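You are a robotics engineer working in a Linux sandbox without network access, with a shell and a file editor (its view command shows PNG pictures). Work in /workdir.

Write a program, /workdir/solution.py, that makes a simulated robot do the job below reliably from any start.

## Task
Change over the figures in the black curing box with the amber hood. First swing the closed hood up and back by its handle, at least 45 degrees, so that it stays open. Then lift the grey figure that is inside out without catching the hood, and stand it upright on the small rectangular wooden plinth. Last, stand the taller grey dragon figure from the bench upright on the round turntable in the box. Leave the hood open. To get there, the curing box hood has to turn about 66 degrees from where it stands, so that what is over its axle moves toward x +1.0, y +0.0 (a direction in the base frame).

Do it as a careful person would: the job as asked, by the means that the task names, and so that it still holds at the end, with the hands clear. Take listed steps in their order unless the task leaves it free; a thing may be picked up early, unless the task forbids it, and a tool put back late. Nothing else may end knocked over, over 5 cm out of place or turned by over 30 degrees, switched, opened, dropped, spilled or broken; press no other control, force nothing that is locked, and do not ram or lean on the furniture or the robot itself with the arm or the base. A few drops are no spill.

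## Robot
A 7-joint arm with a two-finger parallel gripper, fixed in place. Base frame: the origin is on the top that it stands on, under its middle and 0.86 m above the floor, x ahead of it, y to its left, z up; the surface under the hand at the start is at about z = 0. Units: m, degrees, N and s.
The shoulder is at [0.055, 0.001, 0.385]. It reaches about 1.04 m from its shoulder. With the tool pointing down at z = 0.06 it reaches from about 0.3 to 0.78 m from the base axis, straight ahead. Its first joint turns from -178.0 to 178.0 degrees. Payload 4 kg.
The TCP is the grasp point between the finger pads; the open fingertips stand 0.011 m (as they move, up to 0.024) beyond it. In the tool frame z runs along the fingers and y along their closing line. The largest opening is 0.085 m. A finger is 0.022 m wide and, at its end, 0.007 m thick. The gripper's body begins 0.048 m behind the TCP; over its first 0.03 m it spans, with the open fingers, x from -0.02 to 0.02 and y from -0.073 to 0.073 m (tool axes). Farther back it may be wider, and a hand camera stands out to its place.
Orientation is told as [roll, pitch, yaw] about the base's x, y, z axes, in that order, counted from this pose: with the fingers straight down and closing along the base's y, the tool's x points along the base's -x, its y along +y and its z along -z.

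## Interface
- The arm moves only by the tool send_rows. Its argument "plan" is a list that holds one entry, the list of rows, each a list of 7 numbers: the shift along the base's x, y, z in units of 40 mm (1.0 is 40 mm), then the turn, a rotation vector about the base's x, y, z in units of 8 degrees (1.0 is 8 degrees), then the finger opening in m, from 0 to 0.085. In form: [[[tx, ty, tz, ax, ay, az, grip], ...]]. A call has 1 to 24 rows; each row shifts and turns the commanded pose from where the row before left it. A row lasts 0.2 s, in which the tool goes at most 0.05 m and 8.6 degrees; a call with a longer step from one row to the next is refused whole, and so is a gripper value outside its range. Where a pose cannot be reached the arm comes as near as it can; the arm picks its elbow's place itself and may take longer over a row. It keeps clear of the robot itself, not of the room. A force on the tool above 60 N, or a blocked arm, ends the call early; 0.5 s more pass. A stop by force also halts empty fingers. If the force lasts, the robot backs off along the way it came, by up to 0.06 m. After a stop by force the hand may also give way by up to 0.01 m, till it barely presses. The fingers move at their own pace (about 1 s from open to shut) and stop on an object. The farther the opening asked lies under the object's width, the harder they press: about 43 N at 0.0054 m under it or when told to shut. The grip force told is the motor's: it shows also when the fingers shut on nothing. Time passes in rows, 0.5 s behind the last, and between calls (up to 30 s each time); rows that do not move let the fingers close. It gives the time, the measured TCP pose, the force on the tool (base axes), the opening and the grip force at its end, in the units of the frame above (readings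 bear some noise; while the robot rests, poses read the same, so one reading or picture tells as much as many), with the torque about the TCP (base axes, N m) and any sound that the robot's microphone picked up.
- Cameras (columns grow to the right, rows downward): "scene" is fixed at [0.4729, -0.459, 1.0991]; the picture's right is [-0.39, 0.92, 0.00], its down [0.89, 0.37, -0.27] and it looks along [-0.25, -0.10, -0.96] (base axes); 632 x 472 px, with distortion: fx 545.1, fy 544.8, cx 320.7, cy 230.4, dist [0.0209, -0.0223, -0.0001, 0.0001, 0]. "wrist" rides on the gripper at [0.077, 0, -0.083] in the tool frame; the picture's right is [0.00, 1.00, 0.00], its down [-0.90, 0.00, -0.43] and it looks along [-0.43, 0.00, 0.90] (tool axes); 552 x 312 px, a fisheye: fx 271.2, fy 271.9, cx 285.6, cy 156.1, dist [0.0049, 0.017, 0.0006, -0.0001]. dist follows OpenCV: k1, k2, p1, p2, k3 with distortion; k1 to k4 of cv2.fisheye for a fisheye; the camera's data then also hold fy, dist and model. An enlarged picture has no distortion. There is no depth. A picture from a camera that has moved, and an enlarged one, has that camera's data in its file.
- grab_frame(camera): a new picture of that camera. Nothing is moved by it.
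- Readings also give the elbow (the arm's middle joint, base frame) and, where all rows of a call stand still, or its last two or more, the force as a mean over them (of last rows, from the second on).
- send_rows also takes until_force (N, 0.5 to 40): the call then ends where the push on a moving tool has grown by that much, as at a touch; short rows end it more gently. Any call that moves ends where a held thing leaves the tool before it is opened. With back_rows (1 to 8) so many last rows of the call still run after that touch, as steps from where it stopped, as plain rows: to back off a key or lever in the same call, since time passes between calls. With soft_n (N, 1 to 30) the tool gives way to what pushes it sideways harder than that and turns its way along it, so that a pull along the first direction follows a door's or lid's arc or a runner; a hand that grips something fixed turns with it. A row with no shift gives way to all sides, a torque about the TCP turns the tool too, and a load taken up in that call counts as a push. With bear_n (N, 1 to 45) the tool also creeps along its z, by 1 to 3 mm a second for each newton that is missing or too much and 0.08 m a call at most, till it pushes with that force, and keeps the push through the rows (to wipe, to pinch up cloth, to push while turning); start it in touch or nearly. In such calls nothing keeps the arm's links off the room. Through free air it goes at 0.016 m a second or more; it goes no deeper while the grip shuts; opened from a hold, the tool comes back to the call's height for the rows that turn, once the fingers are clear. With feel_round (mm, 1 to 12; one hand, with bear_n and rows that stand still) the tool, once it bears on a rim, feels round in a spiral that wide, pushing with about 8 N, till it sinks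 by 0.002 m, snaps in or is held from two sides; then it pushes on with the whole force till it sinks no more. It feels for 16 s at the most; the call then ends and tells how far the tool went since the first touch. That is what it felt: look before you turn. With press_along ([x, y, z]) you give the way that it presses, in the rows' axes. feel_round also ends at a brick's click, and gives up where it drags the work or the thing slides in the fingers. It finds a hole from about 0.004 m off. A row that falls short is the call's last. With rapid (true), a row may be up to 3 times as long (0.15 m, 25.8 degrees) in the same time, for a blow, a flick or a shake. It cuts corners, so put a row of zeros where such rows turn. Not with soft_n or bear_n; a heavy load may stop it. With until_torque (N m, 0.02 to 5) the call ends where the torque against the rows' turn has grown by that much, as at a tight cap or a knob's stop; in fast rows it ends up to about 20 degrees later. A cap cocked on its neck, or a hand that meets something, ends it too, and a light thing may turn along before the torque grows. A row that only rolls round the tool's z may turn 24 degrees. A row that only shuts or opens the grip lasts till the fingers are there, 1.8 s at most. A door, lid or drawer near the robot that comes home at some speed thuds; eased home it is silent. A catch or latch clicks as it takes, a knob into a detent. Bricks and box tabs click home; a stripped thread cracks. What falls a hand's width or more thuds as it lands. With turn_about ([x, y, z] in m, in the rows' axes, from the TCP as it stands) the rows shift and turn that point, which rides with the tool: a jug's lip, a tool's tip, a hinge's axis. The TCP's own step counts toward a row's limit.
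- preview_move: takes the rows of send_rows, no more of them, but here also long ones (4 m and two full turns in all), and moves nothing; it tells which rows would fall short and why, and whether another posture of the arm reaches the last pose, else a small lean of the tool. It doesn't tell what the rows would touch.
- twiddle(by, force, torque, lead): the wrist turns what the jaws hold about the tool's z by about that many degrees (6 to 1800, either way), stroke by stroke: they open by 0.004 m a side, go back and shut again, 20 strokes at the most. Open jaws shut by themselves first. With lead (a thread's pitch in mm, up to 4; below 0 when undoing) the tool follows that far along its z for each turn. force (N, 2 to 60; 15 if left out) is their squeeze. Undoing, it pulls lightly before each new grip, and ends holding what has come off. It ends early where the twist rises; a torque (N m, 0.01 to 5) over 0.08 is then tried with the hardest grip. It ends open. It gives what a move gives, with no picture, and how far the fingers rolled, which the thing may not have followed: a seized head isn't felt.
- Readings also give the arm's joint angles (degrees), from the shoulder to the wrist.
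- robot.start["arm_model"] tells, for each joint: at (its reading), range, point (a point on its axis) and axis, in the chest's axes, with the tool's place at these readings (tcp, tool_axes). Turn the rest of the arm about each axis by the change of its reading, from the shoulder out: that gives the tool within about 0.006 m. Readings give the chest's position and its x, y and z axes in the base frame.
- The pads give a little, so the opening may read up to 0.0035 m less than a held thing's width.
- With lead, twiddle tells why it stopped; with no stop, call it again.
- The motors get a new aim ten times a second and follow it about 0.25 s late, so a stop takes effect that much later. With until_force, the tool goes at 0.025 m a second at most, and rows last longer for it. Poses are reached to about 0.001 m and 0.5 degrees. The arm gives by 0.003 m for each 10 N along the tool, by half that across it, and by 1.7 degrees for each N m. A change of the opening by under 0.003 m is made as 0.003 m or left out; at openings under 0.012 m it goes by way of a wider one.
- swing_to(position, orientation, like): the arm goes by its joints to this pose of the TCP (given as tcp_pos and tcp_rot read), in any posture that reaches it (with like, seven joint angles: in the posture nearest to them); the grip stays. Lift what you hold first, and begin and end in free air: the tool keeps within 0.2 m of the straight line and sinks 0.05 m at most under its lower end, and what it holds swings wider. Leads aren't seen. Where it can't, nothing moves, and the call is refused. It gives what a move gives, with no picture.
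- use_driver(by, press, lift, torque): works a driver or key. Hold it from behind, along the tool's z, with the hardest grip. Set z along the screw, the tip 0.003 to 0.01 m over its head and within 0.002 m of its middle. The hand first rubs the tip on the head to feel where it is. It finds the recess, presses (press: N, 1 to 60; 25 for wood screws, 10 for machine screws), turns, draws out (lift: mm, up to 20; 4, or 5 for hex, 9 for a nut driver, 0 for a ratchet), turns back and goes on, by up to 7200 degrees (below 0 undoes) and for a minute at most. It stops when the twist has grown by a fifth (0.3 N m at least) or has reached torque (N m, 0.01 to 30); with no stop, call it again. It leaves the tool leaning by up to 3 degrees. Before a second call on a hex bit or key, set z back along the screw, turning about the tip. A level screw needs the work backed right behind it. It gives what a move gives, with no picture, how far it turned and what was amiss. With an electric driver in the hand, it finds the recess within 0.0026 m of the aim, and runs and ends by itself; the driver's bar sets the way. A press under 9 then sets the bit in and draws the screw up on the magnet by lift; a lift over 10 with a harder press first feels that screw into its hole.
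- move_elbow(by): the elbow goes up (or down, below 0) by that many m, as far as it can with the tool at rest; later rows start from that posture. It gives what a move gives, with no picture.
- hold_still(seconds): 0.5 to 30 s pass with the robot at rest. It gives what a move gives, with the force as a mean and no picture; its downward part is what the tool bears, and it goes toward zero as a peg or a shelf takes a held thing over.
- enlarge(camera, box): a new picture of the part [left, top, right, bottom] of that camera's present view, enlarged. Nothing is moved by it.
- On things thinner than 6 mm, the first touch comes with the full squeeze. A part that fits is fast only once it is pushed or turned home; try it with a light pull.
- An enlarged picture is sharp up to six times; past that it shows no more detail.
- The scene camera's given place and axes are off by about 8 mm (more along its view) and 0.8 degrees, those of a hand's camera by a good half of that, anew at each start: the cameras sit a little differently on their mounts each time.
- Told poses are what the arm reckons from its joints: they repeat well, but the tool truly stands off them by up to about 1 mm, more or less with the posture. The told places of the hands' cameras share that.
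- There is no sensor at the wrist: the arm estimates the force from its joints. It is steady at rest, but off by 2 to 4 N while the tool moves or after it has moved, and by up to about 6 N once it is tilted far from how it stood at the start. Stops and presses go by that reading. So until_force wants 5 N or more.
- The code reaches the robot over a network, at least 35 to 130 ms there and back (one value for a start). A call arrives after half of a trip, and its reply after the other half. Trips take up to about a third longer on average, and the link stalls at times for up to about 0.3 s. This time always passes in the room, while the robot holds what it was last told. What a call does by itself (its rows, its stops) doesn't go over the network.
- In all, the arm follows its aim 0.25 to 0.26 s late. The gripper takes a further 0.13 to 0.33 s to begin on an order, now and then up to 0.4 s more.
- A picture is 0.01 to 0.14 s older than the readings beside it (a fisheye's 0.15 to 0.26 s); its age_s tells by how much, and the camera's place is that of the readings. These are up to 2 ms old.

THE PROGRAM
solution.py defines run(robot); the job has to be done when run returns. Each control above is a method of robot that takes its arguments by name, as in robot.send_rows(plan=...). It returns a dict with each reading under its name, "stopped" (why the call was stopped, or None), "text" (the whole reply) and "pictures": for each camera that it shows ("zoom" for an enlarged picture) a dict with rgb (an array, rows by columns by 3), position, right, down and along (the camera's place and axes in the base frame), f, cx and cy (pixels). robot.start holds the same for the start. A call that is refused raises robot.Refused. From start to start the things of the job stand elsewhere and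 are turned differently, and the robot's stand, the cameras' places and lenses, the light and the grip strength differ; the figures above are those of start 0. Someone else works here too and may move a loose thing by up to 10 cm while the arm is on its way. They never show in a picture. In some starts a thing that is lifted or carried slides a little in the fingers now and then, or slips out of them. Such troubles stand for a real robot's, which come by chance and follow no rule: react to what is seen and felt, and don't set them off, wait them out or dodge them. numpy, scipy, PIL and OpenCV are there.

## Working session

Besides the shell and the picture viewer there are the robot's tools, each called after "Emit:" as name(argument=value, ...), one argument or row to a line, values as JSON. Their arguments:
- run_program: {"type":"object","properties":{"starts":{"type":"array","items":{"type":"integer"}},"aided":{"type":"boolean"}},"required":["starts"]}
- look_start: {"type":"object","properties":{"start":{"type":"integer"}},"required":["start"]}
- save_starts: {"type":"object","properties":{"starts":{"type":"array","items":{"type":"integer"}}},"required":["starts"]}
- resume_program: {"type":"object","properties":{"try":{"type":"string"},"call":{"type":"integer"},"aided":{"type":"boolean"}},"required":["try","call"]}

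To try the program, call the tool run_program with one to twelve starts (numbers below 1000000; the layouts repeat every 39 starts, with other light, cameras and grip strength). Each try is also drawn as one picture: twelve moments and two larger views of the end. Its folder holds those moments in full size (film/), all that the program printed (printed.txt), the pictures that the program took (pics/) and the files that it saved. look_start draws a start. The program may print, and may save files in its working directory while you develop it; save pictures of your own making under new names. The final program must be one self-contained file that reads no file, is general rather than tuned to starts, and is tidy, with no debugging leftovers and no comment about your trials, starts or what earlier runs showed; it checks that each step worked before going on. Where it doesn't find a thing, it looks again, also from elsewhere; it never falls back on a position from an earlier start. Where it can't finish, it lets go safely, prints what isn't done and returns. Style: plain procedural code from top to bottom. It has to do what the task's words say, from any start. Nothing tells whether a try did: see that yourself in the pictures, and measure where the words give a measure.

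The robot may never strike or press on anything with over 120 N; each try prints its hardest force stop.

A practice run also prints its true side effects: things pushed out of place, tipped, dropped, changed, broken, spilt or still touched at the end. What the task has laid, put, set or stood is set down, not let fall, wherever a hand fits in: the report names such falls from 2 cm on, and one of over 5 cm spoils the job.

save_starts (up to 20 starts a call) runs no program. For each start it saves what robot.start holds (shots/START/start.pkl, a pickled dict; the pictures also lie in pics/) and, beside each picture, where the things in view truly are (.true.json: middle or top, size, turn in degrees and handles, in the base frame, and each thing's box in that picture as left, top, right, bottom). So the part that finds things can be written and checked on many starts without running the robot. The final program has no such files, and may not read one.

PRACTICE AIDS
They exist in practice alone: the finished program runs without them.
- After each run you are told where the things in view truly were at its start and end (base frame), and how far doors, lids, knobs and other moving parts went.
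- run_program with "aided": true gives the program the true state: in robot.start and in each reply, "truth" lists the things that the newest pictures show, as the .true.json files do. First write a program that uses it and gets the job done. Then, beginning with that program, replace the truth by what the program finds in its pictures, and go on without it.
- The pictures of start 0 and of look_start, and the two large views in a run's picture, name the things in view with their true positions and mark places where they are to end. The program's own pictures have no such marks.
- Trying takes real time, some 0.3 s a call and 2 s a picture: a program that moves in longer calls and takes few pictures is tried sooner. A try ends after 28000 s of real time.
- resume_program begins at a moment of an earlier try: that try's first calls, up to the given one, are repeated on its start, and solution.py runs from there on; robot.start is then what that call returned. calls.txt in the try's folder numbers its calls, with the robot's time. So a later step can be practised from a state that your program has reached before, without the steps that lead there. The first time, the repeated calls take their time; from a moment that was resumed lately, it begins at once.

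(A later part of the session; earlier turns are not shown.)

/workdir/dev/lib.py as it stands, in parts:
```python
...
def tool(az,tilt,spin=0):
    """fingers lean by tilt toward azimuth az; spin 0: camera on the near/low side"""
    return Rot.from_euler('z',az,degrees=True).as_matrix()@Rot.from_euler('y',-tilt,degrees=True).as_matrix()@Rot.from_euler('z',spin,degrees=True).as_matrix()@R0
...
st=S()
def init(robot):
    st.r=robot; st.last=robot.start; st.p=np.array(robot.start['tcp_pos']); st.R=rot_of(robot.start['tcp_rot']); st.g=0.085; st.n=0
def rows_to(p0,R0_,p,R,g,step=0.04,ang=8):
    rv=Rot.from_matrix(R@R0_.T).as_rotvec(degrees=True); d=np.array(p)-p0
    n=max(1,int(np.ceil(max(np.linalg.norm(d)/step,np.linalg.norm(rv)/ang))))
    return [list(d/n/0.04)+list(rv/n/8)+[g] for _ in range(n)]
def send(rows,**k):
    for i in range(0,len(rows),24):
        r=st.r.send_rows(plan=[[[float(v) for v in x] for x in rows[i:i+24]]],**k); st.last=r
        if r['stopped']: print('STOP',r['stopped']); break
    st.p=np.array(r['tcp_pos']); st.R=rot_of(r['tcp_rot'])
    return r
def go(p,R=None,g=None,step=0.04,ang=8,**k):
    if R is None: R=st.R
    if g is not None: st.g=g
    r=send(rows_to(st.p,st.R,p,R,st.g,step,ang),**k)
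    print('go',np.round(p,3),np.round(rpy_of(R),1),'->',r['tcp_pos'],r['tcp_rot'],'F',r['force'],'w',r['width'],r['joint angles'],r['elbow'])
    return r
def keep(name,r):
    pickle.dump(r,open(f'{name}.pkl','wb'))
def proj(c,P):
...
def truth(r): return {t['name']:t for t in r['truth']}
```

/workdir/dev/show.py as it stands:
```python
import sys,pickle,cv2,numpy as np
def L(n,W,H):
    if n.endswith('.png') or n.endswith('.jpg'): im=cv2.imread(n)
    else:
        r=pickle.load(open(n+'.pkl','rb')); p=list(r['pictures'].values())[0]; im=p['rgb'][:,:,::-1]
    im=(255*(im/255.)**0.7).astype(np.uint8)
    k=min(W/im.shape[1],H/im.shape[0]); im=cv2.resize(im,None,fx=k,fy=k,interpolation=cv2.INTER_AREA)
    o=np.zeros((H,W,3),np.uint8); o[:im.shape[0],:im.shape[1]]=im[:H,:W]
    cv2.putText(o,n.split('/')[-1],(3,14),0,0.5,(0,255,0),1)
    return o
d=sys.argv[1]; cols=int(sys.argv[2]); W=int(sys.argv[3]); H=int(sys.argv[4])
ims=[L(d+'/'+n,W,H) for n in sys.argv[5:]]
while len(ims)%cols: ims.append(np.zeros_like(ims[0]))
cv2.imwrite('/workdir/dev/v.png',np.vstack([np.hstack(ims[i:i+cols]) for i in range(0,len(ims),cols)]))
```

Emit:
run_program(
  starts=[2],
  aided=true,
)

```text
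start 2: the program ran to its end; ended at 29 s after 25 calls; force stops 0; side effects: none; picture: runs/005_start2/film.png
truly, at the start (base frame, m): curing box hood middle [0.464, -0.69, 0.125], turned to -0.0 degrees (shut 0.0, open 85.0); statue plinth middle [0.083, -0.619, 0.013], turned 14.0 degrees; raw dragon casting middle [0.082, -0.737, 0.053], turned -74.0 degrees; water jug middle [0.145, -0.38, 0.073], turned -90.0 degrees
truly, at the end (base frame, m): curing box hood middle [0.61, -0.69, 0.155], turned to 74.6 degrees (shut 0.0, open 85.0); raw robot casting middle [0.464, -0.715, 0.085], turned -10.0 degrees; statue plinth middle [0.083, -0.619, 0.013], turned 14.0 degrees; raw dragon casting middle [0.082, -0.737, 0.053], turned -74.0 degrees; curing box turntable top top [0.465, -0.69, 0.048], turned -90.0 degrees; ultrasonic bath start button middle [0.392, -0.415, 0.103], slid to -0.0 (shut 0.0, open 0.002); curing box start button middle [0.32, -0.62, 0.043], slid to -0.0 (shut 0.0, open 0.002); ultrasonic bath time knob middle [0.39, -0.36, 0.109], turned to 0.0 degrees (shut 0.0, open 60.0); cleaning tank middle [0.52, -0.42, 0.118], turned 0.0 degrees; water jug middle [0.145, -0.38, 0.073], turned -90.0 degrees; curing box turntable middle [0.465, -0.69, 0.045], turned to 0.0 degrees (shut 0.0, open 360.0); bright paint pot middle [0.652, -0.628, 0.583], turned -93.0 degrees
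truly, parts that move: curing box hood turns from 0 (shut) to 85 (open) degrees: -0 at the start, -0 to 78.9 on the way, 74.6 at the end; ultrasonic bath start button slides from 0 (shut) to 2 (open) mm: -0 at the start, -0 to -0 on the way, -0 at the end; ultrasonic bath time knob turns from 0 (shut) to 60 (open) degrees: 0 at the start, 0 to 0 on the way, 0 at the end; curing box start button slides from 0 (shut) to 2 (open) mm: -0 at the start, -0 to -0 on the way, -0 at the end; paint mixer shake button slides from 0 (shut) to 2 (open) mm: -0 at the start, -0 to -0 on the way, -0 at the end; paint mixer spinning cup turns from 0 (shut) to 360 (open) degrees: 0 at the start, 0 to 0 on the way, 0 at the end; badge press ram slides from 0 (shut) to 87 (open) mm: -0 at the start, -0 to -0 on the way, -0 at the end; badge press lever turns from 0 (shut) to 35 (open) degrees: -0 at the start, -0 to -0 on the way, -0 at the end
29.1, 33.9, 72.3] [-2.7, 3.2, 6.7] [0.27, 0.91, -0.14] 0.0069 [-43.8, 71.2, 1.0, 27.3, 18.3, 41.2, -64.3] [0.3438, -0.28, 0.521]
{'name': 'curing box hood', 'centre': [0.618, -0.69, 0.151], 'handles': [[0.674, -0.69, 0.241]], 'moves': 'turns', 'axis': [0.0, 1.0, 0.0], 'pivot': [0.557, -0.69, 0.044], 'now': 78.9, 'shut_open': [0.0, 85.0]}
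go [ 0.668 -0.681  0.25 ] [-29.1  33.9  72.3] -> [0.6718, -0.6814, 0.2547] [-30.0, 33.7, 71.6] F [2.6, -0.5, 9.2] w 0.0221 [-43.8, 71.2, 0.9, 26.5, 18.1, 41.4, -64.6] [0.344, -0.279, 0.5198]
go [ 0.652 -0.644  0.298] [-30.   33.7  71.6] -> [0.6519, -0.6447, 0.29] [-31.1, 33.8, 71.6] F [-0.3, 1.2, 3.4] w 0.0223 [-42.7, 59.7, 1.2, 46.2, 21.7, 32.9, -69.7] [0.323, -0.2511, 0.597]
go [ 0.3  -0.55  0.36] [  0. -25.   0.] -> [0.3007, -0.5493, 0.3621] [0.0, -25.0, 0.0] F [-0.2, 0.8, 2.6] w 0.0851 [-82.4, 37.7, -7.0, 66.7, -21.2, 71.2, -96.9] [0.088, -0.2548, 0.718]
[{'name': 'curing box hood', 'centre': [0.61, -0.69, 0.155], 'handles': [[0.659, -0.69, 0.249]], 'moves': 'turns', 'axis': [0.0, 1.0, 0.0], 'pivot': [0.557, -0.69, 0.044], 'now': 74.6, 'shut_open': [0.0, 85.0]}, {'name': 'raw robot casting', 'centre': [0.464, -0.715, 0.085], 'size': [0.063, 0.052, 0.073], 'yaw': -10.0, 'tilt': 0, 'foot_top_z': [0.048, 0.121]}, {'name': 'statue plinth', 'centre': [0.083, -0.619, 0.013], 'size': [0.1, 0.08, 0.025], 'yaw': 14.0, 'tilt': 0, 'foot_top_z': [0.0, 0.025]}, {'name': 'raw dragon casting', 'centre': [0.082, -0.737, 0.053], 'size': [0.059, 0.052, 0.106], 'yaw': -74.0, 'tilt': 0, 'foot_top_z': [0.0, 0.106]}, {'name': 'curing box turntable top', 'top': [0.465, -0.69, 0.048], 'size': [0.084, 0.084], 'yaw': -90.0}, {'name': 'curing box start button', 'centre': [0.32, -0.62, 0.043], 'handles': [[0.32, -0.62, 0.046]], 'moves': 'slides', 'axis': [0.0, 0.0, -1.0], 'now': -0.0, 'shut_open': [0.0, 0.002]}, {'name': 'cleaning tank', 'centre': [0.52, -0.42, 0.118], 'size': [0.128, 0.125, 0.135], 'yaw': 0.0, 'tilt': 0, 'foot_top_z': [0.05, 0.186]}, {'name': 'water jug', 'centre': [0.145, -0.38, 0.073], 'size': [0.173, 0.12, 0.145], 'yaw': -90.0, 'tilt': 0, 'foot_top_z': [0.0, 0.145], 'handles':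 [[0.145, -0.46, 0.08]]}, {'name': 'curing box turntable', 'centre': [0.465, -0.69, 0.045], 'moves': 'turns', 'axis': [0.0, 0.0, -1.0], 'pivot': [0.465, -0.69, 0.04], 'now': 0.0, 'shut_open': [0.0, 360.0]}, {'name': 'bright paint pot', 'centre': [0.652, -0.628, 0.583], 'size': [0.033, 0.033, 0.046], 'yaw': -93.0, 'tilt': 0, 'foot_top_z': [0.56, 0.606]}]
```

```bash
cd /workdir/runs/005_start2; grep -v "^\[{\|^{" printed.txt | cut -c1-230 | head -40; python3 ../../dev/show.py . 3 560 420 w0 z1 z40 z80 s1 zs
```

```text
go [ 0.25 -0.5   0.36] [  0. -10.  20.] -> [0.2506, -0.4996, 0.3594] [0.0, -10.0, 19.7] F [-0.9, -0.8, 1.3] w 0.0276 [-79.5, 33.6, -8.2, 70.0, -5.6, 77.2, -86.4] [0.0971, -0.2291, 0.736]
go [ 0.36  -0.641  0.254] [-30.6  33.9  71.7] -> [0.3599, -0.6408, 0.2545] [-30.3, 33.9, 72.1] F [1.1, 4.2, 5.2] w 0.0276 [-70.3, 41.1, -6.0, 95.2, 22.9, -0.2, -54.1] [0.148, -0.262, 0.702]
go [ 0.382 -0.681  0.207] [-30.6  33.9  71.7] -> [0.3821, -0.6815, 0.2074] [-30.9, 34.1, 71.6] F [1.7, 1.8, 2.9] w 0.0276 [-68.9, 50.0, -4.7, 86.8, 22.1, -1.4, -53.6] [0.171, -0.302, 0.6561]
go [ 0.382 -0.682  0.207] [-30.9  34.1  71.6] -> [0.3816, -0.6811, 0.2066] [-30.8, 34.0, 71.6] F [0.8, 2.5, 2.2] w 0.0069 [-68.9, 50.0, -4.7, 86.9, 22.1, -1.3, -53.7] [0.1711, -0.302, 0.6551]
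t: 10.9
tcp_pos: [0.3816, -0.6811, 0.2066]
tcp_rot: [-30.8, 34.0, 71.6]
force: [0.3, 2.1, 2.2]
mean force: [0.48, 2.26, 2.2]
wrist_torque: [-0.24, 0.0, -0.13]
width: 0.0069
finger_force: 43.7
joint angles: [-68.8, 50.0, -4.6, 86.9, 22.0, -1.3, -53.7]
elbow: [0.171, -0.302, 0.6559]
chest position: [0.0, -0.0, 0.3848]
chest axes: [[1.0, 0.0, 0.0], [0.0, 1.0, 0.0], [0.0, 0.0, 1.0]]
10 [0.4093, -0.681, 0.2333] [ 0.4108 -0.6811  0.2338] [-29.8, 34.1, 72.1] [-2.6, 2.3, 2.9] [0.02, 0.46, -0.17] 0.0069 [-65.5, 48.6, -4.0, 82.9, 20.7, 4.8, -54.5] [0.1858, -0.2888, 0.6629]
20 [0.4451, -0.6809, 0.2568] [ 0.4442 -0.6811  0.2555] [-30.7, 34.1, 71.6] [-2.7, 1.4, 4.1] [0.32, 0.37, 0.04] 0.0069 [-61.9, 48.3, -3.0, 78.5, 19.1, 9.1, -55.7] [0.2028, -0.279, 0.665]
30 [0.4811, -0.6811, 0.2719] [ 0.4809 -0.6811  0.2711] [-30.6, 33.7, 71.9] [-2.3, 2.5, 5.9] [0.13, 0.42, -0.26] 0.0069 [-59.5, 49.4, -4.3, 72.6, 22.4, 14.8, -60.1] [0.218, -0.2781, 0.6589]
40 [0.5207, -0.681, 0.2804] [ 0.5197 -0.6811  0.2801] [-30.8, 34.0, 71.6] [-2.9, 4.1, 5.4] [-0.03, 0.22, -0.17] 0.0069 [-55.1, 51.4, -2.2, 66.5, 21.4, 18.8, -62.0] [0.244, -0.2732, 0.6482]
50 [0.5593, -0.681, 0.282] [ 0.5595 -0.6811  0.2822] [-30.9, 34.1, 71.5] [-2.0, 3.0, 6.8] [0.09, 0.22, -0.14] 0.0069 [-51.6, 54.5, -0.9, 59.5, 20.6, 23.1, -63.3] [0.269, -0.2719, 0.6291]
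60 [0.5997, -0.6811, 0.2768] [ 0.5991 -0.6811  0.2773] [-30.4, 33.7, 71.9] [-1.2, 3.1, 7.5] [0.23, 0.16, -0.14] 0.0069 [-48.7, 59.0, -0.5, 50.1, 19.7, 28.8, -63.7] [0.2942, -0.274, 0.602]
70 [0.637, -0.6813, 0.2649] [ 0.6372 -0.6811  0.2657] [-30.4, 33.8, 71.9] [-1.3, 1.8, 5.2] [0.16, 0.1, -0.17] 0.0069 [-46.0, 64.3, 0.4, 40.4, 19.0, 33.6, -64.5] [0.3189, -0.277, 0.567]
80 [0.6684, -0.6813, 0.2499] [ 0.6728 -0.6811  0.2476] [-29.1, 33.9, 72.3] [-2.7, 3.2, 6.7] [0.27, 0.91, -0.14] 0.0069 [-43.8, 71.2, 1.0, 27.3, 18.3, 41.2, -64.3] [0.3438, -0.28, 0.521]
go [ 0.668 -0.681  0.25 ] [-29.1  33.9  72.3] -> [0.6718, -0.6814, 0.2547] [-30.0, 33.7, 71.6] F [2.6, -0.5, 9.2] w 0.0221 [-43.8, 71.2, 0.9, 26.5, 18.1, 41.4, -64.6] [0.344, -0.279, 0.5198]
go [ 0.652 -0.644  0.298] [-30.   33.7  71.6] -> [0.6519, -0.6447, 0.29] [-31.1, 33.8, 71.6] F [-0.3, 1.2, 3.4] w 0.0223 [-42.7, 59.7, 1.2, 46.2, 21.7, 32.9, -69.7] [0.323, -0.2511, 0.597]
go [ 0.3  -0.55  0.36] [  0. -25.   0.] -> [0.3007, -0.5493, 0.3621] [0.0, -25.0, 0.0] F [-0.2, 0.8, 2.6] w 0.0851 [-82.4, 37.7, -7.0, 66.7, -21.2, 71.2, -96.9] [0.088, -0.2548, 0.718]
```

View /workdir/dev/v.png

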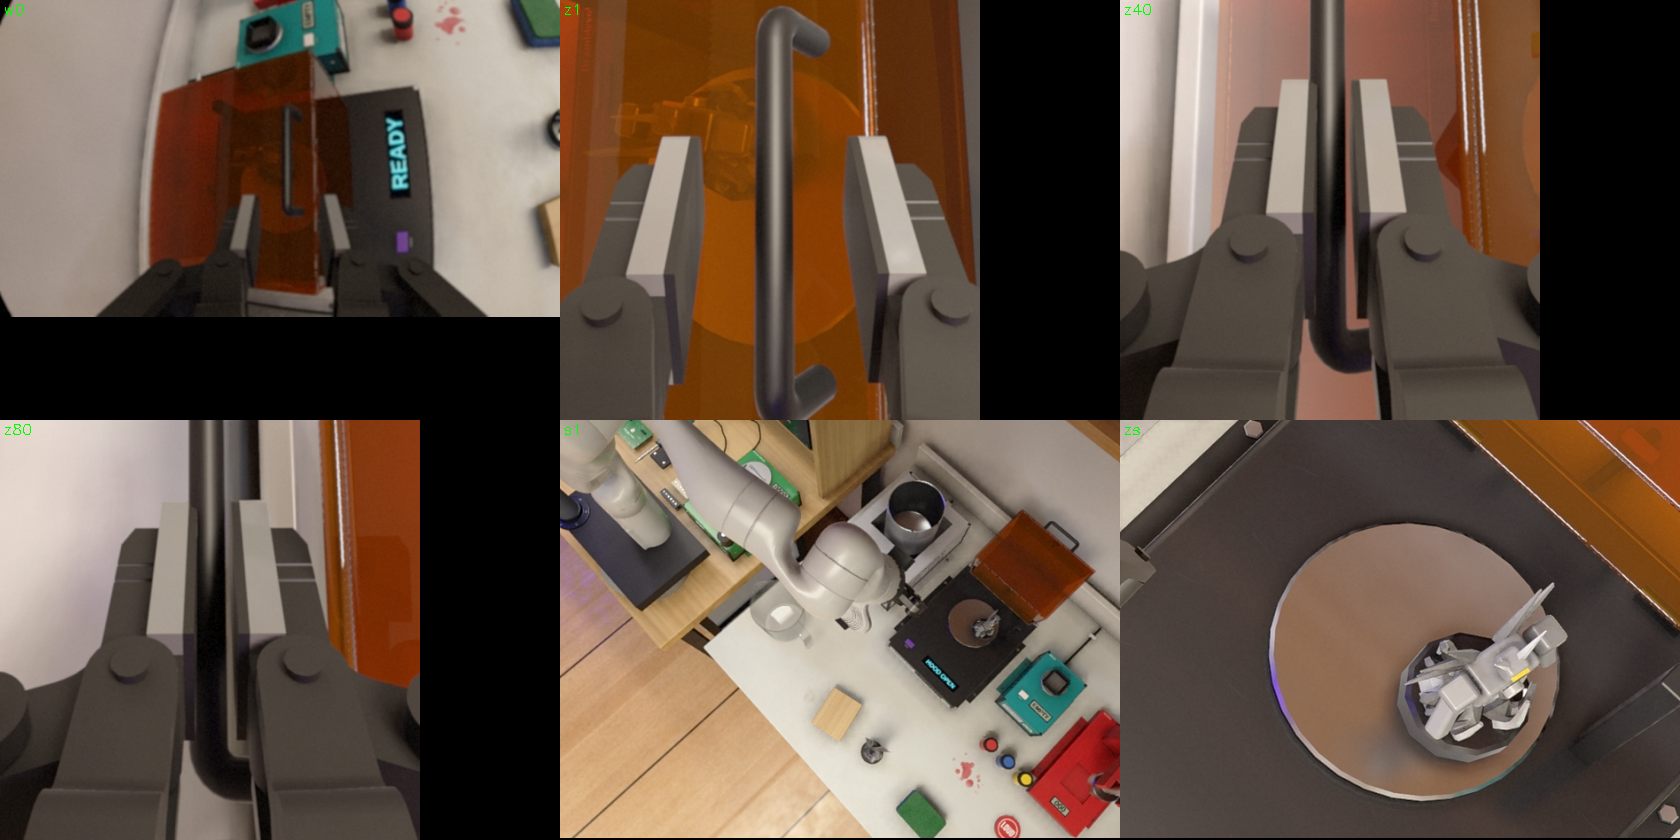

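```bash
cd /workdir; cat > dev/e3.py <<'E'
def shot(name,P,half):
    r=st.r.grab_frame(camera='wrist'); keep('w'+name,r)
    c=r['pictures']['wrist']; u=proj(c,P)[0]
    l=np.clip(u[0]-half,0,552-2*half); t=np.clip(u[1]-half,0,312-2*half)
    r=st.r.enlarge(camera='wrist',box=[int(l),int(t),int(l+2*half),int(t+2*half)]); keep('z'+name,r)
def run(robot):
    init(robot)
    f=np.array([0.464,-0.715,0.085]); d=np.array([0.082,-0.737,0.053])
    for i,(az,t,back) in enumerate([(0,40,0.12),(-25,40,0.12),(-48,35,0.13)]):
        R=tool(az,t); go(f-back*R[:,2]+[0,0,0.02],R); shot(f'r{i}',f,55)
    go([0.25,-0.6,0.3],tool(0,20))
    for i,(az,t,back) in enumerate([(-70,35,0.12),(-35,35,0.12),(0,35,0.12),(30,30,0.12)]):
        R=tool(az,t); go(d-back*R[:,2]+[0,0,0.02],R); shot(f'd{i}',d,65)
    go([0.1,-0.6,0.3],tool(0,20))
E
cat dev/lib.py dev/e3.py > solution.py
```

```text
(no output)
```

Emit:
resume_program(
  try="runs/005_start2",
  call=25,
  aided=true,
)

```text
start 2: the program ran to its end; ended at 47 s after 23 calls; force stops 0; side effects: none; picture: runs/006_start2/film.png
truly, at the start (base frame, m): curing box hood middle [0.464, -0.69, 0.125], turned to -0.0 degrees (shut 0.0, open 85.0); statue plinth middle [0.083, -0.619, 0.013], turned 14.0 degrees; raw dragon casting middle [0.082, -0.737, 0.053], turned -74.0 degrees; water jug middle [0.145, -0.38, 0.073], turned -90.0 degrees
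truly, at the end (base frame, m): curing box hood middle [0.61, -0.69, 0.155], turned to 74.6 degrees (shut 0.0, open 85.0); raw robot casting middle [0.464, -0.715, 0.085], turned -10.0 degrees; statue plinth middle [0.083, -0.619, 0.013], turned 14.0 degrees; raw dragon casting middle [0.082, -0.737, 0.053], turned -74.0 degrees; curing box turntable top top [0.465, -0.69, 0.048], turned -90.0 degrees; water jug middle [0.145, -0.38, 0.073], turned -90.0 degrees; curing box start button middle [0.32, -0.62, 0.043], slid to -0.0 (shut 0.0, open 0.002); ultrasonic bath start button middle [0.392, -0.415, 0.103], slid to -0.0 (shut 0.0, open 0.002); ultrasonic bath time knob middle [0.39, -0.36, 0.109], turned to 0.0 degrees (shut 0.0, open 60.0); sponge middle [0.065, -0.907, 0.016]
truly, parts that move: curing box hood turns from 0 (shut) to 85 (open) degrees: -0 at the start, -0 to 78.9 on the way, 74.6 at the end; ultrasonic bath start button slides from 0 (shut) to 2 (open) mm: -0 at the start, -0 to -0 on the way, -0 at the end; ultrasonic bath time knob turns from 0 (shut) to 60 (open) degrees: 0 at the start, 0 to 0 on the way, 0 at the end; curing box start button slides from 0 (shut) to 2 (open) mm: -0 at the start, -0 to -0 on the way, -0 at the end; paint mixer shake button slides from 0 (shut) to 2 (open) mm: -0 at the start, -0 to -0 on the way, -0 at the end; paint mixer spinning cup turns from 0 (shut) to 360 (open) degrees: 0 at the start, 0 to 0 on the way, 0 at the end; badge press ram slides from 0 (shut) to 87 (open) mm: -0 at the start, -0 to -0 on the way, -0 at the end; badge press lever turns from 0 (shut) to 35 (open) degrees: -0 at the start, -0 to -0 on the way, -0 at the end
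go [ 0.387 -0.715  0.197] [  0. -40.   0.] -> [0.3868, -0.7155, 0.195] [0.2, -39.9, -0.2] F [0.7, 3.0, 3.6] w 0.0851 [-81.2, 80.1, -11.4, 15.1, -28.5, 78.7, -96.1] [0.118, -0.41, 0.458]
go [ 0.394 -0.682  0.197] [  0. -40. -25.] -> [0.394, -0.6816, 0.198] [-0.4, -40.1, -24.5] F [1.2, 3.1, 3.8] w 0.0851 [-81.3, 58.5, -12.1, 65.9, -36.7, 35.6, -101.0] [0.109, -0.355, 0.6061]
go [ 0.414 -0.66   0.211] [ -0. -35. -48.] -> [0.4134, -0.661, 0.212] [0.3, -34.8, -48.7] F [0.0, 0.9, 2.1] w 0.0851 [-61.9, 50.7, 8.1, 75.7, -40.0, 25.2, -131.0] [0.209, -0.29, 0.6511]
go [ 0.25 -0.6   0.3 ] [  0. -20.   0.] -> [0.2512, -0.599, 0.3002] [0.1, -20.1, 0.2] F [0.1, 0.5, 2.5] w 0.0851 [-81.3, 46.1, 1.8, 59.8, -22.3, 72.8, -90.9] [0.101, -0.3011, 0.677]
go [ 0.058 -0.672  0.171] [  0. -35. -70.] -> [0.0594, -0.6712, 0.1708] [-0.2, -35.2, -69.6] F [-0.1, 1.0, 3.5] w 0.0851 [-100.6, 47.9, -5.7, 93.6, -59.0, 13.4, -96.7] [-0.003, -0.305, 0.6679]
go [ 0.026 -0.698  0.171] [ -0. -35. -35.] -> [0.0246, -0.6984, 0.1717] [-0.1, -34.6, -35.1] F [-0.1, 1.5, 3.0] w 0.0851 [-107.8, 59.2, -2.3, 64.5, -40.3, 51.9, -84.0] [-0.0562, -0.3421, 0.5999]
go [ 0.013 -0.737  0.171] [  0. -35.   0.] -> [0.0171, -0.7266, 0.1708] [-0.4, -35.0, -7.8] F [0.4, 1.4, 3.1] w 0.0851 [-107.4, 86.0, -0.2, 2.2, -34.6, 96.6, -83.1] [-0.0708, -0.399, 0.414]
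go [ 0.03  -0.767  0.177] [  0. -30.  30.] -> [0.0172, -0.7267, 0.1712] [-0.4, -35.1, -7.8] F [0.4, 1.4, 3.1] w 0.0851 [-107.5, 85.9, -0.3, 2.3, -34.6, 96.6, -83.1] [-0.0711, -0.399, 0.4151]
go [ 0.1 -0.6  0.3] [  0. -20.   0.] -> [0.1001, -0.5981, 0.3004] [-0.4, -19.8, 0.2] F [0.3, 1.2, 1.2] w 0.0851 [-94.0, 45.2, 5.1, 61.5, -24.0, 77.0, -76.0] [0.0341, -0.2978, 0.681]
```

```bash
cd /workdir/runs/006_start2; python3 - <<'E'
import pickle,cv2,numpy as np
def L(n):
    r=pickle.load(open(n+'.pkl','rb')); p=list(r['pictures'].values())[0]; im=p['rgb'][::-1,::-1,::-1]
    return (255*(im/255.)**0.7).astype(np.uint8)
cv2.imwrite('/workdir/dev/v.png',np.vstack([np.hstack([L(f'zr{i}') for i in range(3)]),np.hstack([L(f'zd{i}') for i in range(3)])]))
E
```

```text
(no output)
```

View /workdir/dev/v.png

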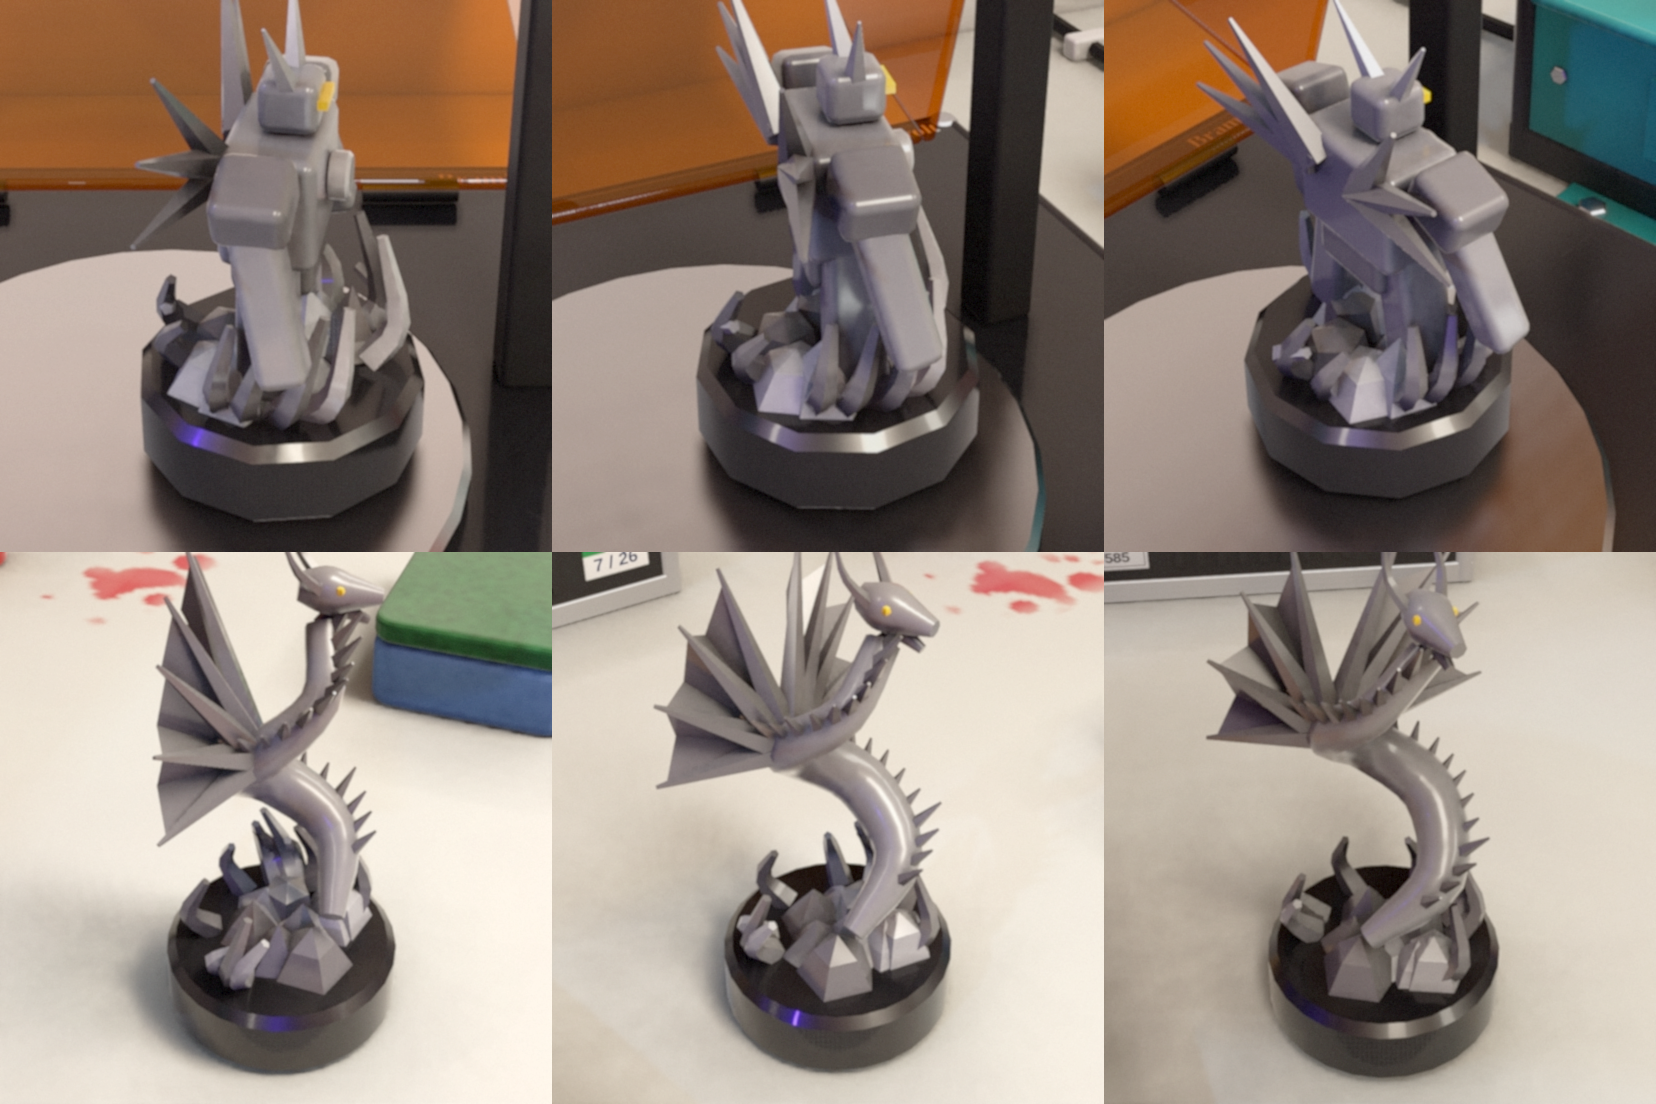

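```bash
cd /workdir; cat >> dev/lib.py <<'E'
def shot(name,P,half):
    r=st.r.grab_frame(camera='wrist'); keep('w'+name,r)
    c=r['pictures']['wrist']; u=proj(c,P)[0]
    l=np.clip(u[0]-half,0,552-2*half); t=np.clip(u[1]-half,0,312-2*half)
    z=st.r.enlarge(camera='wrist',box=[int(l),int(t),int(l+2*half),int(t+2*half)]); keep('z'+name,z)
    return r
def quiet(p,R=None,g=None,step=0.04,ang=8,**k):
    if R is None: R=st.R
    if g is not None: st.g=g
    return send(rows_to(st.p,st.R,p,R,st.g,step,ang),**k)
def grip(g):
    st.g=g; return send([[0,0,0,0,0,0,g]])
E
cat > dev/e4.py <<'E'
def tr(name):
    r=st.r.grab_frame(camera='wrist'); t=truth(r).get(name); return t
def run(robot):
    init(robot)
    name='raw dragon casting'
    quiet([0.08,-0.62,0.25],tool(-60,30))
    for az in (-85,-40):
      for z in (0.09,0.07,0.05,0.035):
        t=tr(name); d=np.array(t['centre'])
        if t['tilt']>20: return
        R=tool(az,35); P=np.array([d[0],d[1],z])-0.005*R[:,2]
        quiet(P-0.07*R[:,2],R); r=quiet(P,R,step=0.015)
        t0=tr(name)
        r=grip(0.0); t1=truth(shot(f'{az}_{z}',P,120)).get(name)
        print(az,z,'w',r['width'],r['force'],'|',t0['centre'],t0['yaw'],t0['tilt'],'->',t1['centre'],t1['yaw'],t1['tilt'],t1['foot_top_z'])
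        grip(0.085); quiet(P-0.07*R[:,2],R,step=0.02)
E
cat dev/lib.py dev/e4.py > solution.py
```

```text
(no output)
```

Emit:
resume_program(
  try="runs/005_start2",
  call=25,
  aided=true,
)

```text
start 2: the program ran to its end; ended at 98 s after 73 calls; force stops 0; side effects: none; picture: runs/007_start2/film.png
truly, at the start (base frame, m): curing box hood middle [0.464, -0.69, 0.125], turned to -0.0 degrees (shut 0.0, open 85.0); statue plinth middle [0.083, -0.619, 0.013], turned 14.0 degrees; raw dragon casting middle [0.082, -0.737, 0.053], turned -74.0 degrees; water jug middle [0.145, -0.38, 0.073], turned -90.0 degrees
truly, at the end (base frame, m): curing box hood middle [0.61, -0.69, 0.155], turned to 74.6 degrees (shut 0.0, open 85.0); raw robot casting middle [0.464, -0.715, 0.085], turned -10.0 degrees; statue plinth middle [0.083, -0.619, 0.013], turned 14.0 degrees; raw dragon casting middle [0.114, -0.773, 0.053], turned -11.0 degrees; curing box turntable top top [0.465, -0.69, 0.048], turned -90.0 degrees; sponge middle [0.065, -0.907, 0.016]; bright paint pot middle [0.285, -0.907, 0.023], turned 0.0 degrees; curing box start button middle [0.32, -0.62, 0.043], slid to -0.0 (shut 0.0, open 0.002); bright paint pot middle [0.285, -0.957, 0.023], turned 0.0 degrees; badge blank middle [0.185, -1.06, 0.003], turned -90.0 degrees; bright paint pot middle [0.285, -1.007, 0.023], turned 0.0 degrees; paint mixer shake button middle [0.415, -0.88, 0.063], slid to -0.0 (shut 0.0, open 0.002); water jug middle [0.145, -0.38, 0.073], turned -90.0 degrees; curing box turntable middle [0.465, -0.69, 0.045], turned to 0.0 degrees (shut 0.0, open 360.0); badge blank middle [0.185, -1.14, 0.003], turned -90.0 degrees
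truly, parts that move: curing box hood turns from 0 (shut) to 85 (open) degrees: -0 at the start, -0 to 74.6 on the way, 74.6 at the end; ultrasonic bath start button slides from 0 (shut) to 2 (open) mm: -0 at the start, -0 to -0 on the way, -0 at the end; curing box start button slides from 0 (shut) to 2 (open) mm: -0 at the start, -0 to -0 on the way, -0 at the end; ultrasonic bath time knob turns from 0 (shut) to 60 (open) degrees: 0 at the start, 0 to 0 on the way, 0 at the end; curing box turntable turns from 0 (shut) to 360 (open) degrees: 0 at the start, 0 to 0 on the way, 0 at the end; paint mixer shake button slides from 0 (shut) to 2 (open) mm: -0 at the start, -0 to -0 on the way, -0 at the end; paint mixer spinning cup turns from 0 (shut) to 360 (open) degrees: 0 at the start, 0 to 0 on the way, 0 at the end
-85 0.09 w 0.0324 [-0.6, 0.8, 3.0] | [0.082, -0.737, 0.053] -74.0 0 -> [0.079, -0.742, 0.053] -81.0 0 [0.0, 0.106]
-85 0.07 w 0.0315 [0.8, 2.1, 4.3] | [0.079, -0.742, 0.053] -80.0 0 -> [0.077, -0.743, 0.053] -78.0 1 [0.0, 0.107]
-85 0.05 w 0.0269 [-0.7, -0.1, 5.2] | [0.076, -0.743, 0.053] -76.0 0 -> [0.075, -0.746, 0.057] -68.0 13 [-0.001, 0.115]
-85 0.035 w 0.0281 [-0.4, 2.2, 6.4] | [0.075, -0.757, 0.053] -65.0 0 -> [0.081, -0.763, 0.053] -62.0 0 [0.0, 0.106]
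-40 0.09 w 0.0315 [-0.8, 1.2, 4.1] | [0.091, -0.762, 0.053] -58.0 0 -> [0.095, -0.768, 0.053] -35.0 1 [0.0, 0.107]
-40 0.07 w 0.0313 [0.9, 1.7, 3.5] | [0.095, -0.768, 0.053] -34.0 0 -> [0.094, -0.771, 0.053] -32.0 1 [0.0, 0.107]
-40 0.05 w 0.026 [1.0, 0.4, 7.7] | [0.093, -0.771, 0.053] -31.0 0 -> [0.095, -0.776, 0.058] -19.0 15 [-0.002, 0.117]
-40 0.035 w 0.0297 [-0.6, 1.8, 4.6] | [0.099, -0.783, 0.053] -21.0 0 -> [0.105, -0.783, 0.053] -18.0 0 [0.0, 0.106]
```

```bash
cd /workdir; cat > dev/e5.py <<'E'
def tr(name):
    r=st.r.grab_frame(camera='wrist'); t=truth(r).get(name); return t
def wrap(a): return (a+180)%360-180
def sweep(name,zg,tilt,spot,rels,tag):
    k=0
    for rel in rels:
      for attempt in range(4):
        t=tr(name); d=np.array(t['centre'])
        if t['tilt']>20: print('fell'); return
        want=-15+wrap(t['yaw']-rel+15); az=np.clip(want,-62,35)
        R=tool(az,tilt); P=np.array([d[0],d[1],zg+t['foot_top_z'][0]])-0.005*R[:,2]
        quiet(P-0.07*R[:,2],R)
        if az==want: keep(f't{tag}{rel}',truth(shot(f'{tag}{rel}',d,70)))
        r=quiet(P,R,step=0.015); t0=tr(name)
        r=grip(0.0); w0=r['width']
        r=quiet(st.p+[0,0,0.04],R,step=0.015); r1=shot(f'h{tag}{rel}',st.p-[0,0,zg/2],110); t1=truth(r1).get(name); keep(f'th{tag}{rel}',(t1,r))
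        print('rel',round(wrap(t['yaw']-az)),'touched' if t0['centre']!=t['centre'] else '','w',w0,r['width'],'-> rel',round(wrap(t1['yaw']-az)),'tilt',t1['tilt'],'shift(mm, along/across)',np.round(1000*Rot.from_euler('z',-az,degrees=True).apply(np.array(t1['centre'])-d-[0,0,0.04])))
        nxt=rel+(rels[1]-rels[0] if az==want else 0)
        az2=np.clip(az+wrap(nxt-15-t1['yaw']),-62,35); R=tool(az2,tilt)
        quiet([spot[0],spot[1],zg+0.03],R); quiet([spot[0],spot[1],zg-0.01],R,step=0.005,until_force=6)
        grip(0.085); quiet(st.p-0.07*R[:,2],R,step=0.02)
        if az==want: break
def run(robot):
    init(robot)
    quiet([0.08,-0.62,0.25],tool(-60,30))
    name='raw dragon casting'
    t=tr(name); d=np.array(t['centre']); R=tool(-70,30); P=np.array([d[0],d[1],0.08])-0.005*R[:,2]
    quiet(P-0.07*R[:,2],R); quiet(P,R,step=0.015); grip(0); quiet(P+[0,0,0.05],R); R=tool(-15,30)
    quiet([0.2,-0.57,0.13],R); quiet([0.2,-0.57,0.07],R,step=0.005,until_force=6); grip(0.085); quiet(st.p-0.07*R[:,2],R,step=0.02)
    sweep(name,0.078,30,(0.2,-0.57),list(range(0,360,20)),'d')
E
cat dev/lib.py dev/e5.py > solution.py
```

```text
(no output)
```

Emit:
resume_program(
  try="runs/005_start2",
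  call=25,
  aided=true,
)

```text
start 2: the program ran to its end; ended at 288 s after 262 calls; force stops 0; side effects: none; picture: runs/008_start2/film.png
truly, at the start (base frame, m): curing box hood middle [0.464, -0.69, 0.125], turned to -0.0 degrees (shut 0.0, open 85.0); statue plinth middle [0.083, -0.619, 0.013], turned 14.0 degrees; raw dragon casting middle [0.082, -0.737, 0.053], turned -74.0 degrees; water jug middle [0.145, -0.38, 0.073], turned -90.0 degrees
truly, at the end (base frame, m): curing box hood middle [0.61, -0.69, 0.155], turned to 74.6 degrees (shut 0.0, open 85.0); raw robot casting middle [0.464, -0.715, 0.085], turned -10.0 degrees; statue plinth middle [0.083, -0.619, 0.013], turned 14.0 degrees; raw dragon casting middle [0.206, -0.576, 0.053], turned -14.0 degrees; curing box turntable top top [0.465, -0.69, 0.048], turned -90.0 degrees; curing box start button middle [0.32, -0.62, 0.043], slid to -0.0 (shut 0.0, open 0.002); water jug middle [0.145, -0.38, 0.073], turned -90.0 degrees; ultrasonic bath start button middle [0.392, -0.415, 0.103], slid to -0.0 (shut 0.0, open 0.002); ultrasonic bath time knob middle [0.39, -0.36, 0.109], turned to 0.0 degrees (shut 0.0, open 60.0); curing box turntable middle [0.465, -0.69, 0.045], turned to 0.0 degrees (shut 0.0, open 360.0); cleaning tank middle [0.52, -0.42, 0.118], turned 0.0 degrees; sponge middle [0.065, -0.907, 0.016]; bright paint pot middle [0.285, -0.907, 0.023], turned 0.0 degrees; paint mixer shake button middle [0.415, -0.88, 0.063], slid to -0.0 (shut 0.0, open 0.002); bright paint pot middle [0.285, -0.957, 0.023], turned 0.0 degrees; pickup winder wire spool middle [0.175, -0.126, 0.076], turned to 0.0 degrees (shut 0.0, open 360.0)
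truly, parts that move: curing box hood turns from 0 (shut) to 85 (open) degrees: -0 at the start, -0 to 74.6 on the way, 74.6 at the end; ultrasonic bath start button slides from 0 (shut) to 2 (open) mm: -0 at the start, -0 to -0 on the way, -0 at the end; curing box start button slides from 0 (shut) to 2 (open) mm: -0 at the start, -0 to -0 on the way, -0 at the end; ultrasonic bath time knob turns from 0 (shut) to 60 (open) degrees: 0 at the start, 0 to 0 on the way, 0 at the end; curing box turntable turns from 0 (shut) to 360 (open) degrees: 0 at the start, 0 to 0 on the way, 0 at the end; paint mixer shake button slides from 0 (shut) to 2 (open) mm: -0 at the start, -0 to -0 on the way, -0 at the end; paint mixer spinning cup turns from 0 (shut) to 360 (open) degrees: 0 at the start, 0 to 0 on the way, 0 at the end; pickup winder wire spool turns from 0 (shut) to 360 (open) degrees: 0 at the start, 0 to 0 on the way, 0 at the end
s on the row's line, as far along as the tool got
rel 160  w 0.0189 0.0189 -> rel 156 tilt 3 shift(mm, along/across) [7. 7. 0.]
STOP stopped in row 4: the held thing left the tool; the commanded pose is now the measured one
STOP stopped in row 2: the force on the tool changed by as much as was asked; the commanded pose now lies on the row's line, as far along as the tool got
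rel -180  w 0.0244 0.0184 -> rel 158 tilt 7 shift(mm, along/across) [5. 8. 2.]
STOP stopped in row 8: the force on the tool changed by as much as was asked; the commanded pose now lies on the row's line, as far along as the tool got
rel -160  w 0.0352 0.0352 -> rel 169 tilt 12 shift(mm, along/across) [1. 8. 4.]
STOP stopped in row 8: the force on the tool changed by as much as was asked; the commanded pose now lies on the row's line, as far along as the tool got
rel -140  w 0.0483 0.0483 -> rel -142 tilt 0 shift(mm, along/across) [ 2. 10.  0.]
STOP stopped in row 8: the force on the tool changed by as much as was asked; the commanded pose now lies on the row's line, as far along as the tool got
rel -120  w 0.0488 0.0476 -> rel -114 tilt 3 shift(mm, along/across) [  1.  12. -11.]
STOP stopped in row 5: the force on the tool changed by as much as was asked; the commanded pose now lies on the row's line, as far along as the tool got
rel -100  w 0.0481 0.0481 -> rel -108 tilt 1 shift(mm, along/across) [ 6. 10. -1.]
STOP stopped in row 8: the force on the tool changed by as much as was asked; the commanded pose now lies on the row's line, as far along as the tool got
rel -80  w 0.02 0.02 -> rel -100 tilt 5 shift(mm, along/across) [11. -5.  0.]
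STOP stopped in row 8: the force on the tool changed by as much as was asked; the commanded pose now lies on the row's line, as far along as the tool got
rel -60  w 0.0449 0.0449 -> rel -66 tilt 7 shift(mm, along/across) [  0. -15.   3.]
STOP stopped in row 8: the force on the tool changed by as much as was asked; the commanded pose now lies on the row's line, as far along as the tool got
rel -40  w 0.0467 0.0467 -> rel -38 tilt 12 shift(mm, along/across) [  1. -17.   5.]
STOP stopped in row 8: the force on the tool changed by as much as was asked; the commanded pose now lies on the row's line, as far along as the tool got
rel -20  w 0.032 0.0315 -> rel 4 tilt 1 shift(mm, along/across) [ 5. -2. -1.]
STOP stopped in row 8: the force on the tool changed by as much as was asked; the commanded pose now lies on the row's line, as far along as the tool got
```

```bash
cd /workdir/runs/008_start2; grep -v "^STOP.*changed by" printed.txt | cut -c1-130 | head -12; python3 - <<'E'
import pickle,cv2,numpy as np
def L(n):
    r=pickle.load(open(n+'.pkl','rb')); p=list(r['pictures'].values())[0]; im=p['rgb'][::-1,::-1,::-1]
    im=cv2.resize((255*(im/255.)**0.7).astype(np.uint8),(276,276),interpolation=cv2.INTER_AREA); cv2.putText(im,n,(3,14),0,0.5,(0,255,0),1); return im
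ims=[L(f'zhd{i}') for i in range(0,360,20)]
cv2.imwrite('/workdir/dev/v.png',np.vstack([np.hstack(ims[i:i+6]) for i in (0,6,12)]))
E
```

```text
rel 0  w 0.0313 0.0313 -> rel 6 tilt 0 shift(mm, along/across) [ 2. -3.  0.]
rel 20  w 0.0313 0.0308 -> rel 7 tilt 1 shift(mm, along/across) [ 4. -3. -1.]
rel 40  w 0.0389 0.0389 -> rel 3 tilt 9 shift(mm, along/across) [-12.  -8.   4.]
rel 60  w 0.0497 0.0497 -> rel 60 tilt 0 shift(mm, along/across) [  2. -11.   0.]
rel 80  w 0.0467 0.0467 -> rel 74 tilt 0 shift(mm, along/across) [-1. -9. -1.]
rel 100  w 0.0465 0.046 -> rel 104 tilt 2 shift(mm, along/across) [-1. 11.  0.]
rel 120  w 0.0432 0.0432 -> rel 120 tilt 4 shift(mm, along/across) [ 2. 15.  1.]
STOP stopped in row 8: the held thing left the tool; the commanded pose is now the measured one
rel 140  w 0.0255 0.0255 -> rel 155 tilt 8 shift(mm, along/across) [7. 4. 4.]
rel 160  w 0.0189 0.0189 -> rel 156 tilt 3 shift(mm, along/across) [7. 7. 0.]
STOP stopped in row 4: the held thing left the tool; the commanded pose is now the measured one
rel -180  w 0.0244 0.0184 -> rel 158 tilt 7 shift(mm, along/across) [5. 8. 2.]
```

View /workdir/dev/v.png

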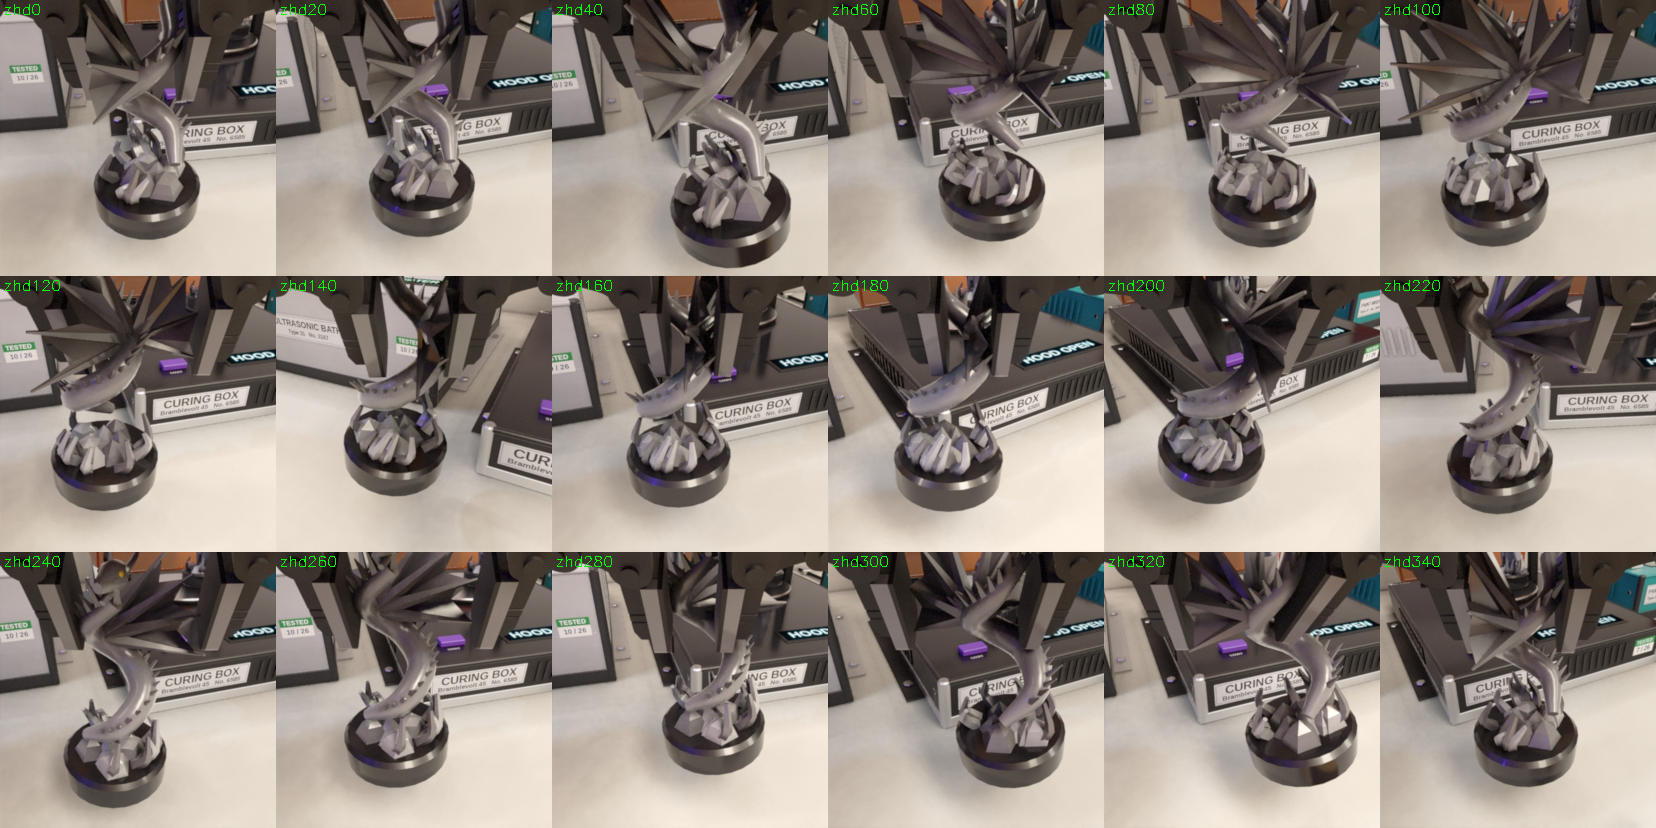

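```bash
cd /workdir; sed -i "s/if r\['stopped'\]: print('STOP',r\['stopped'\]); break/if r['stopped']:\n            if 'as was asked' not in r['stopped']: print('STOP',r['stopped'][:70])\n            break/" dev/lib.py
python3 - <<'E'
s=open('dev/e5.py').read()
s=s[:s.index('def run(robot)')]+'''def run(robot):
    init(robot)
    name='raw robot casting'
    d=np.array([0.464,-0.715,0.085]); R=tool(-15,35); P=np.array([d[0],d[1],0.048+0.045])-0.005*R[:,2]
    go(P-0.12*R[:,2],R); go(P,R,step=0.015); r=grip(0); print(r['width'],tr(name)); quiet(P+[0,0,0.03],R)
    quiet([0.2,-0.57,0.123],R); quiet([0.2,-0.57,0.035],R,step=0.005,until_force=6); grip(0.085); quiet(st.p-0.07*R[:,2],R,step=0.02)
    sweep(name,0.045,35,(0.2,-0.57),list(range(0,360,20)),'r')
'''
open('dev/e6.py','w').write(s)
E
cat dev/lib.py dev/e6.py > solution.py
```

```text
(no output)
```

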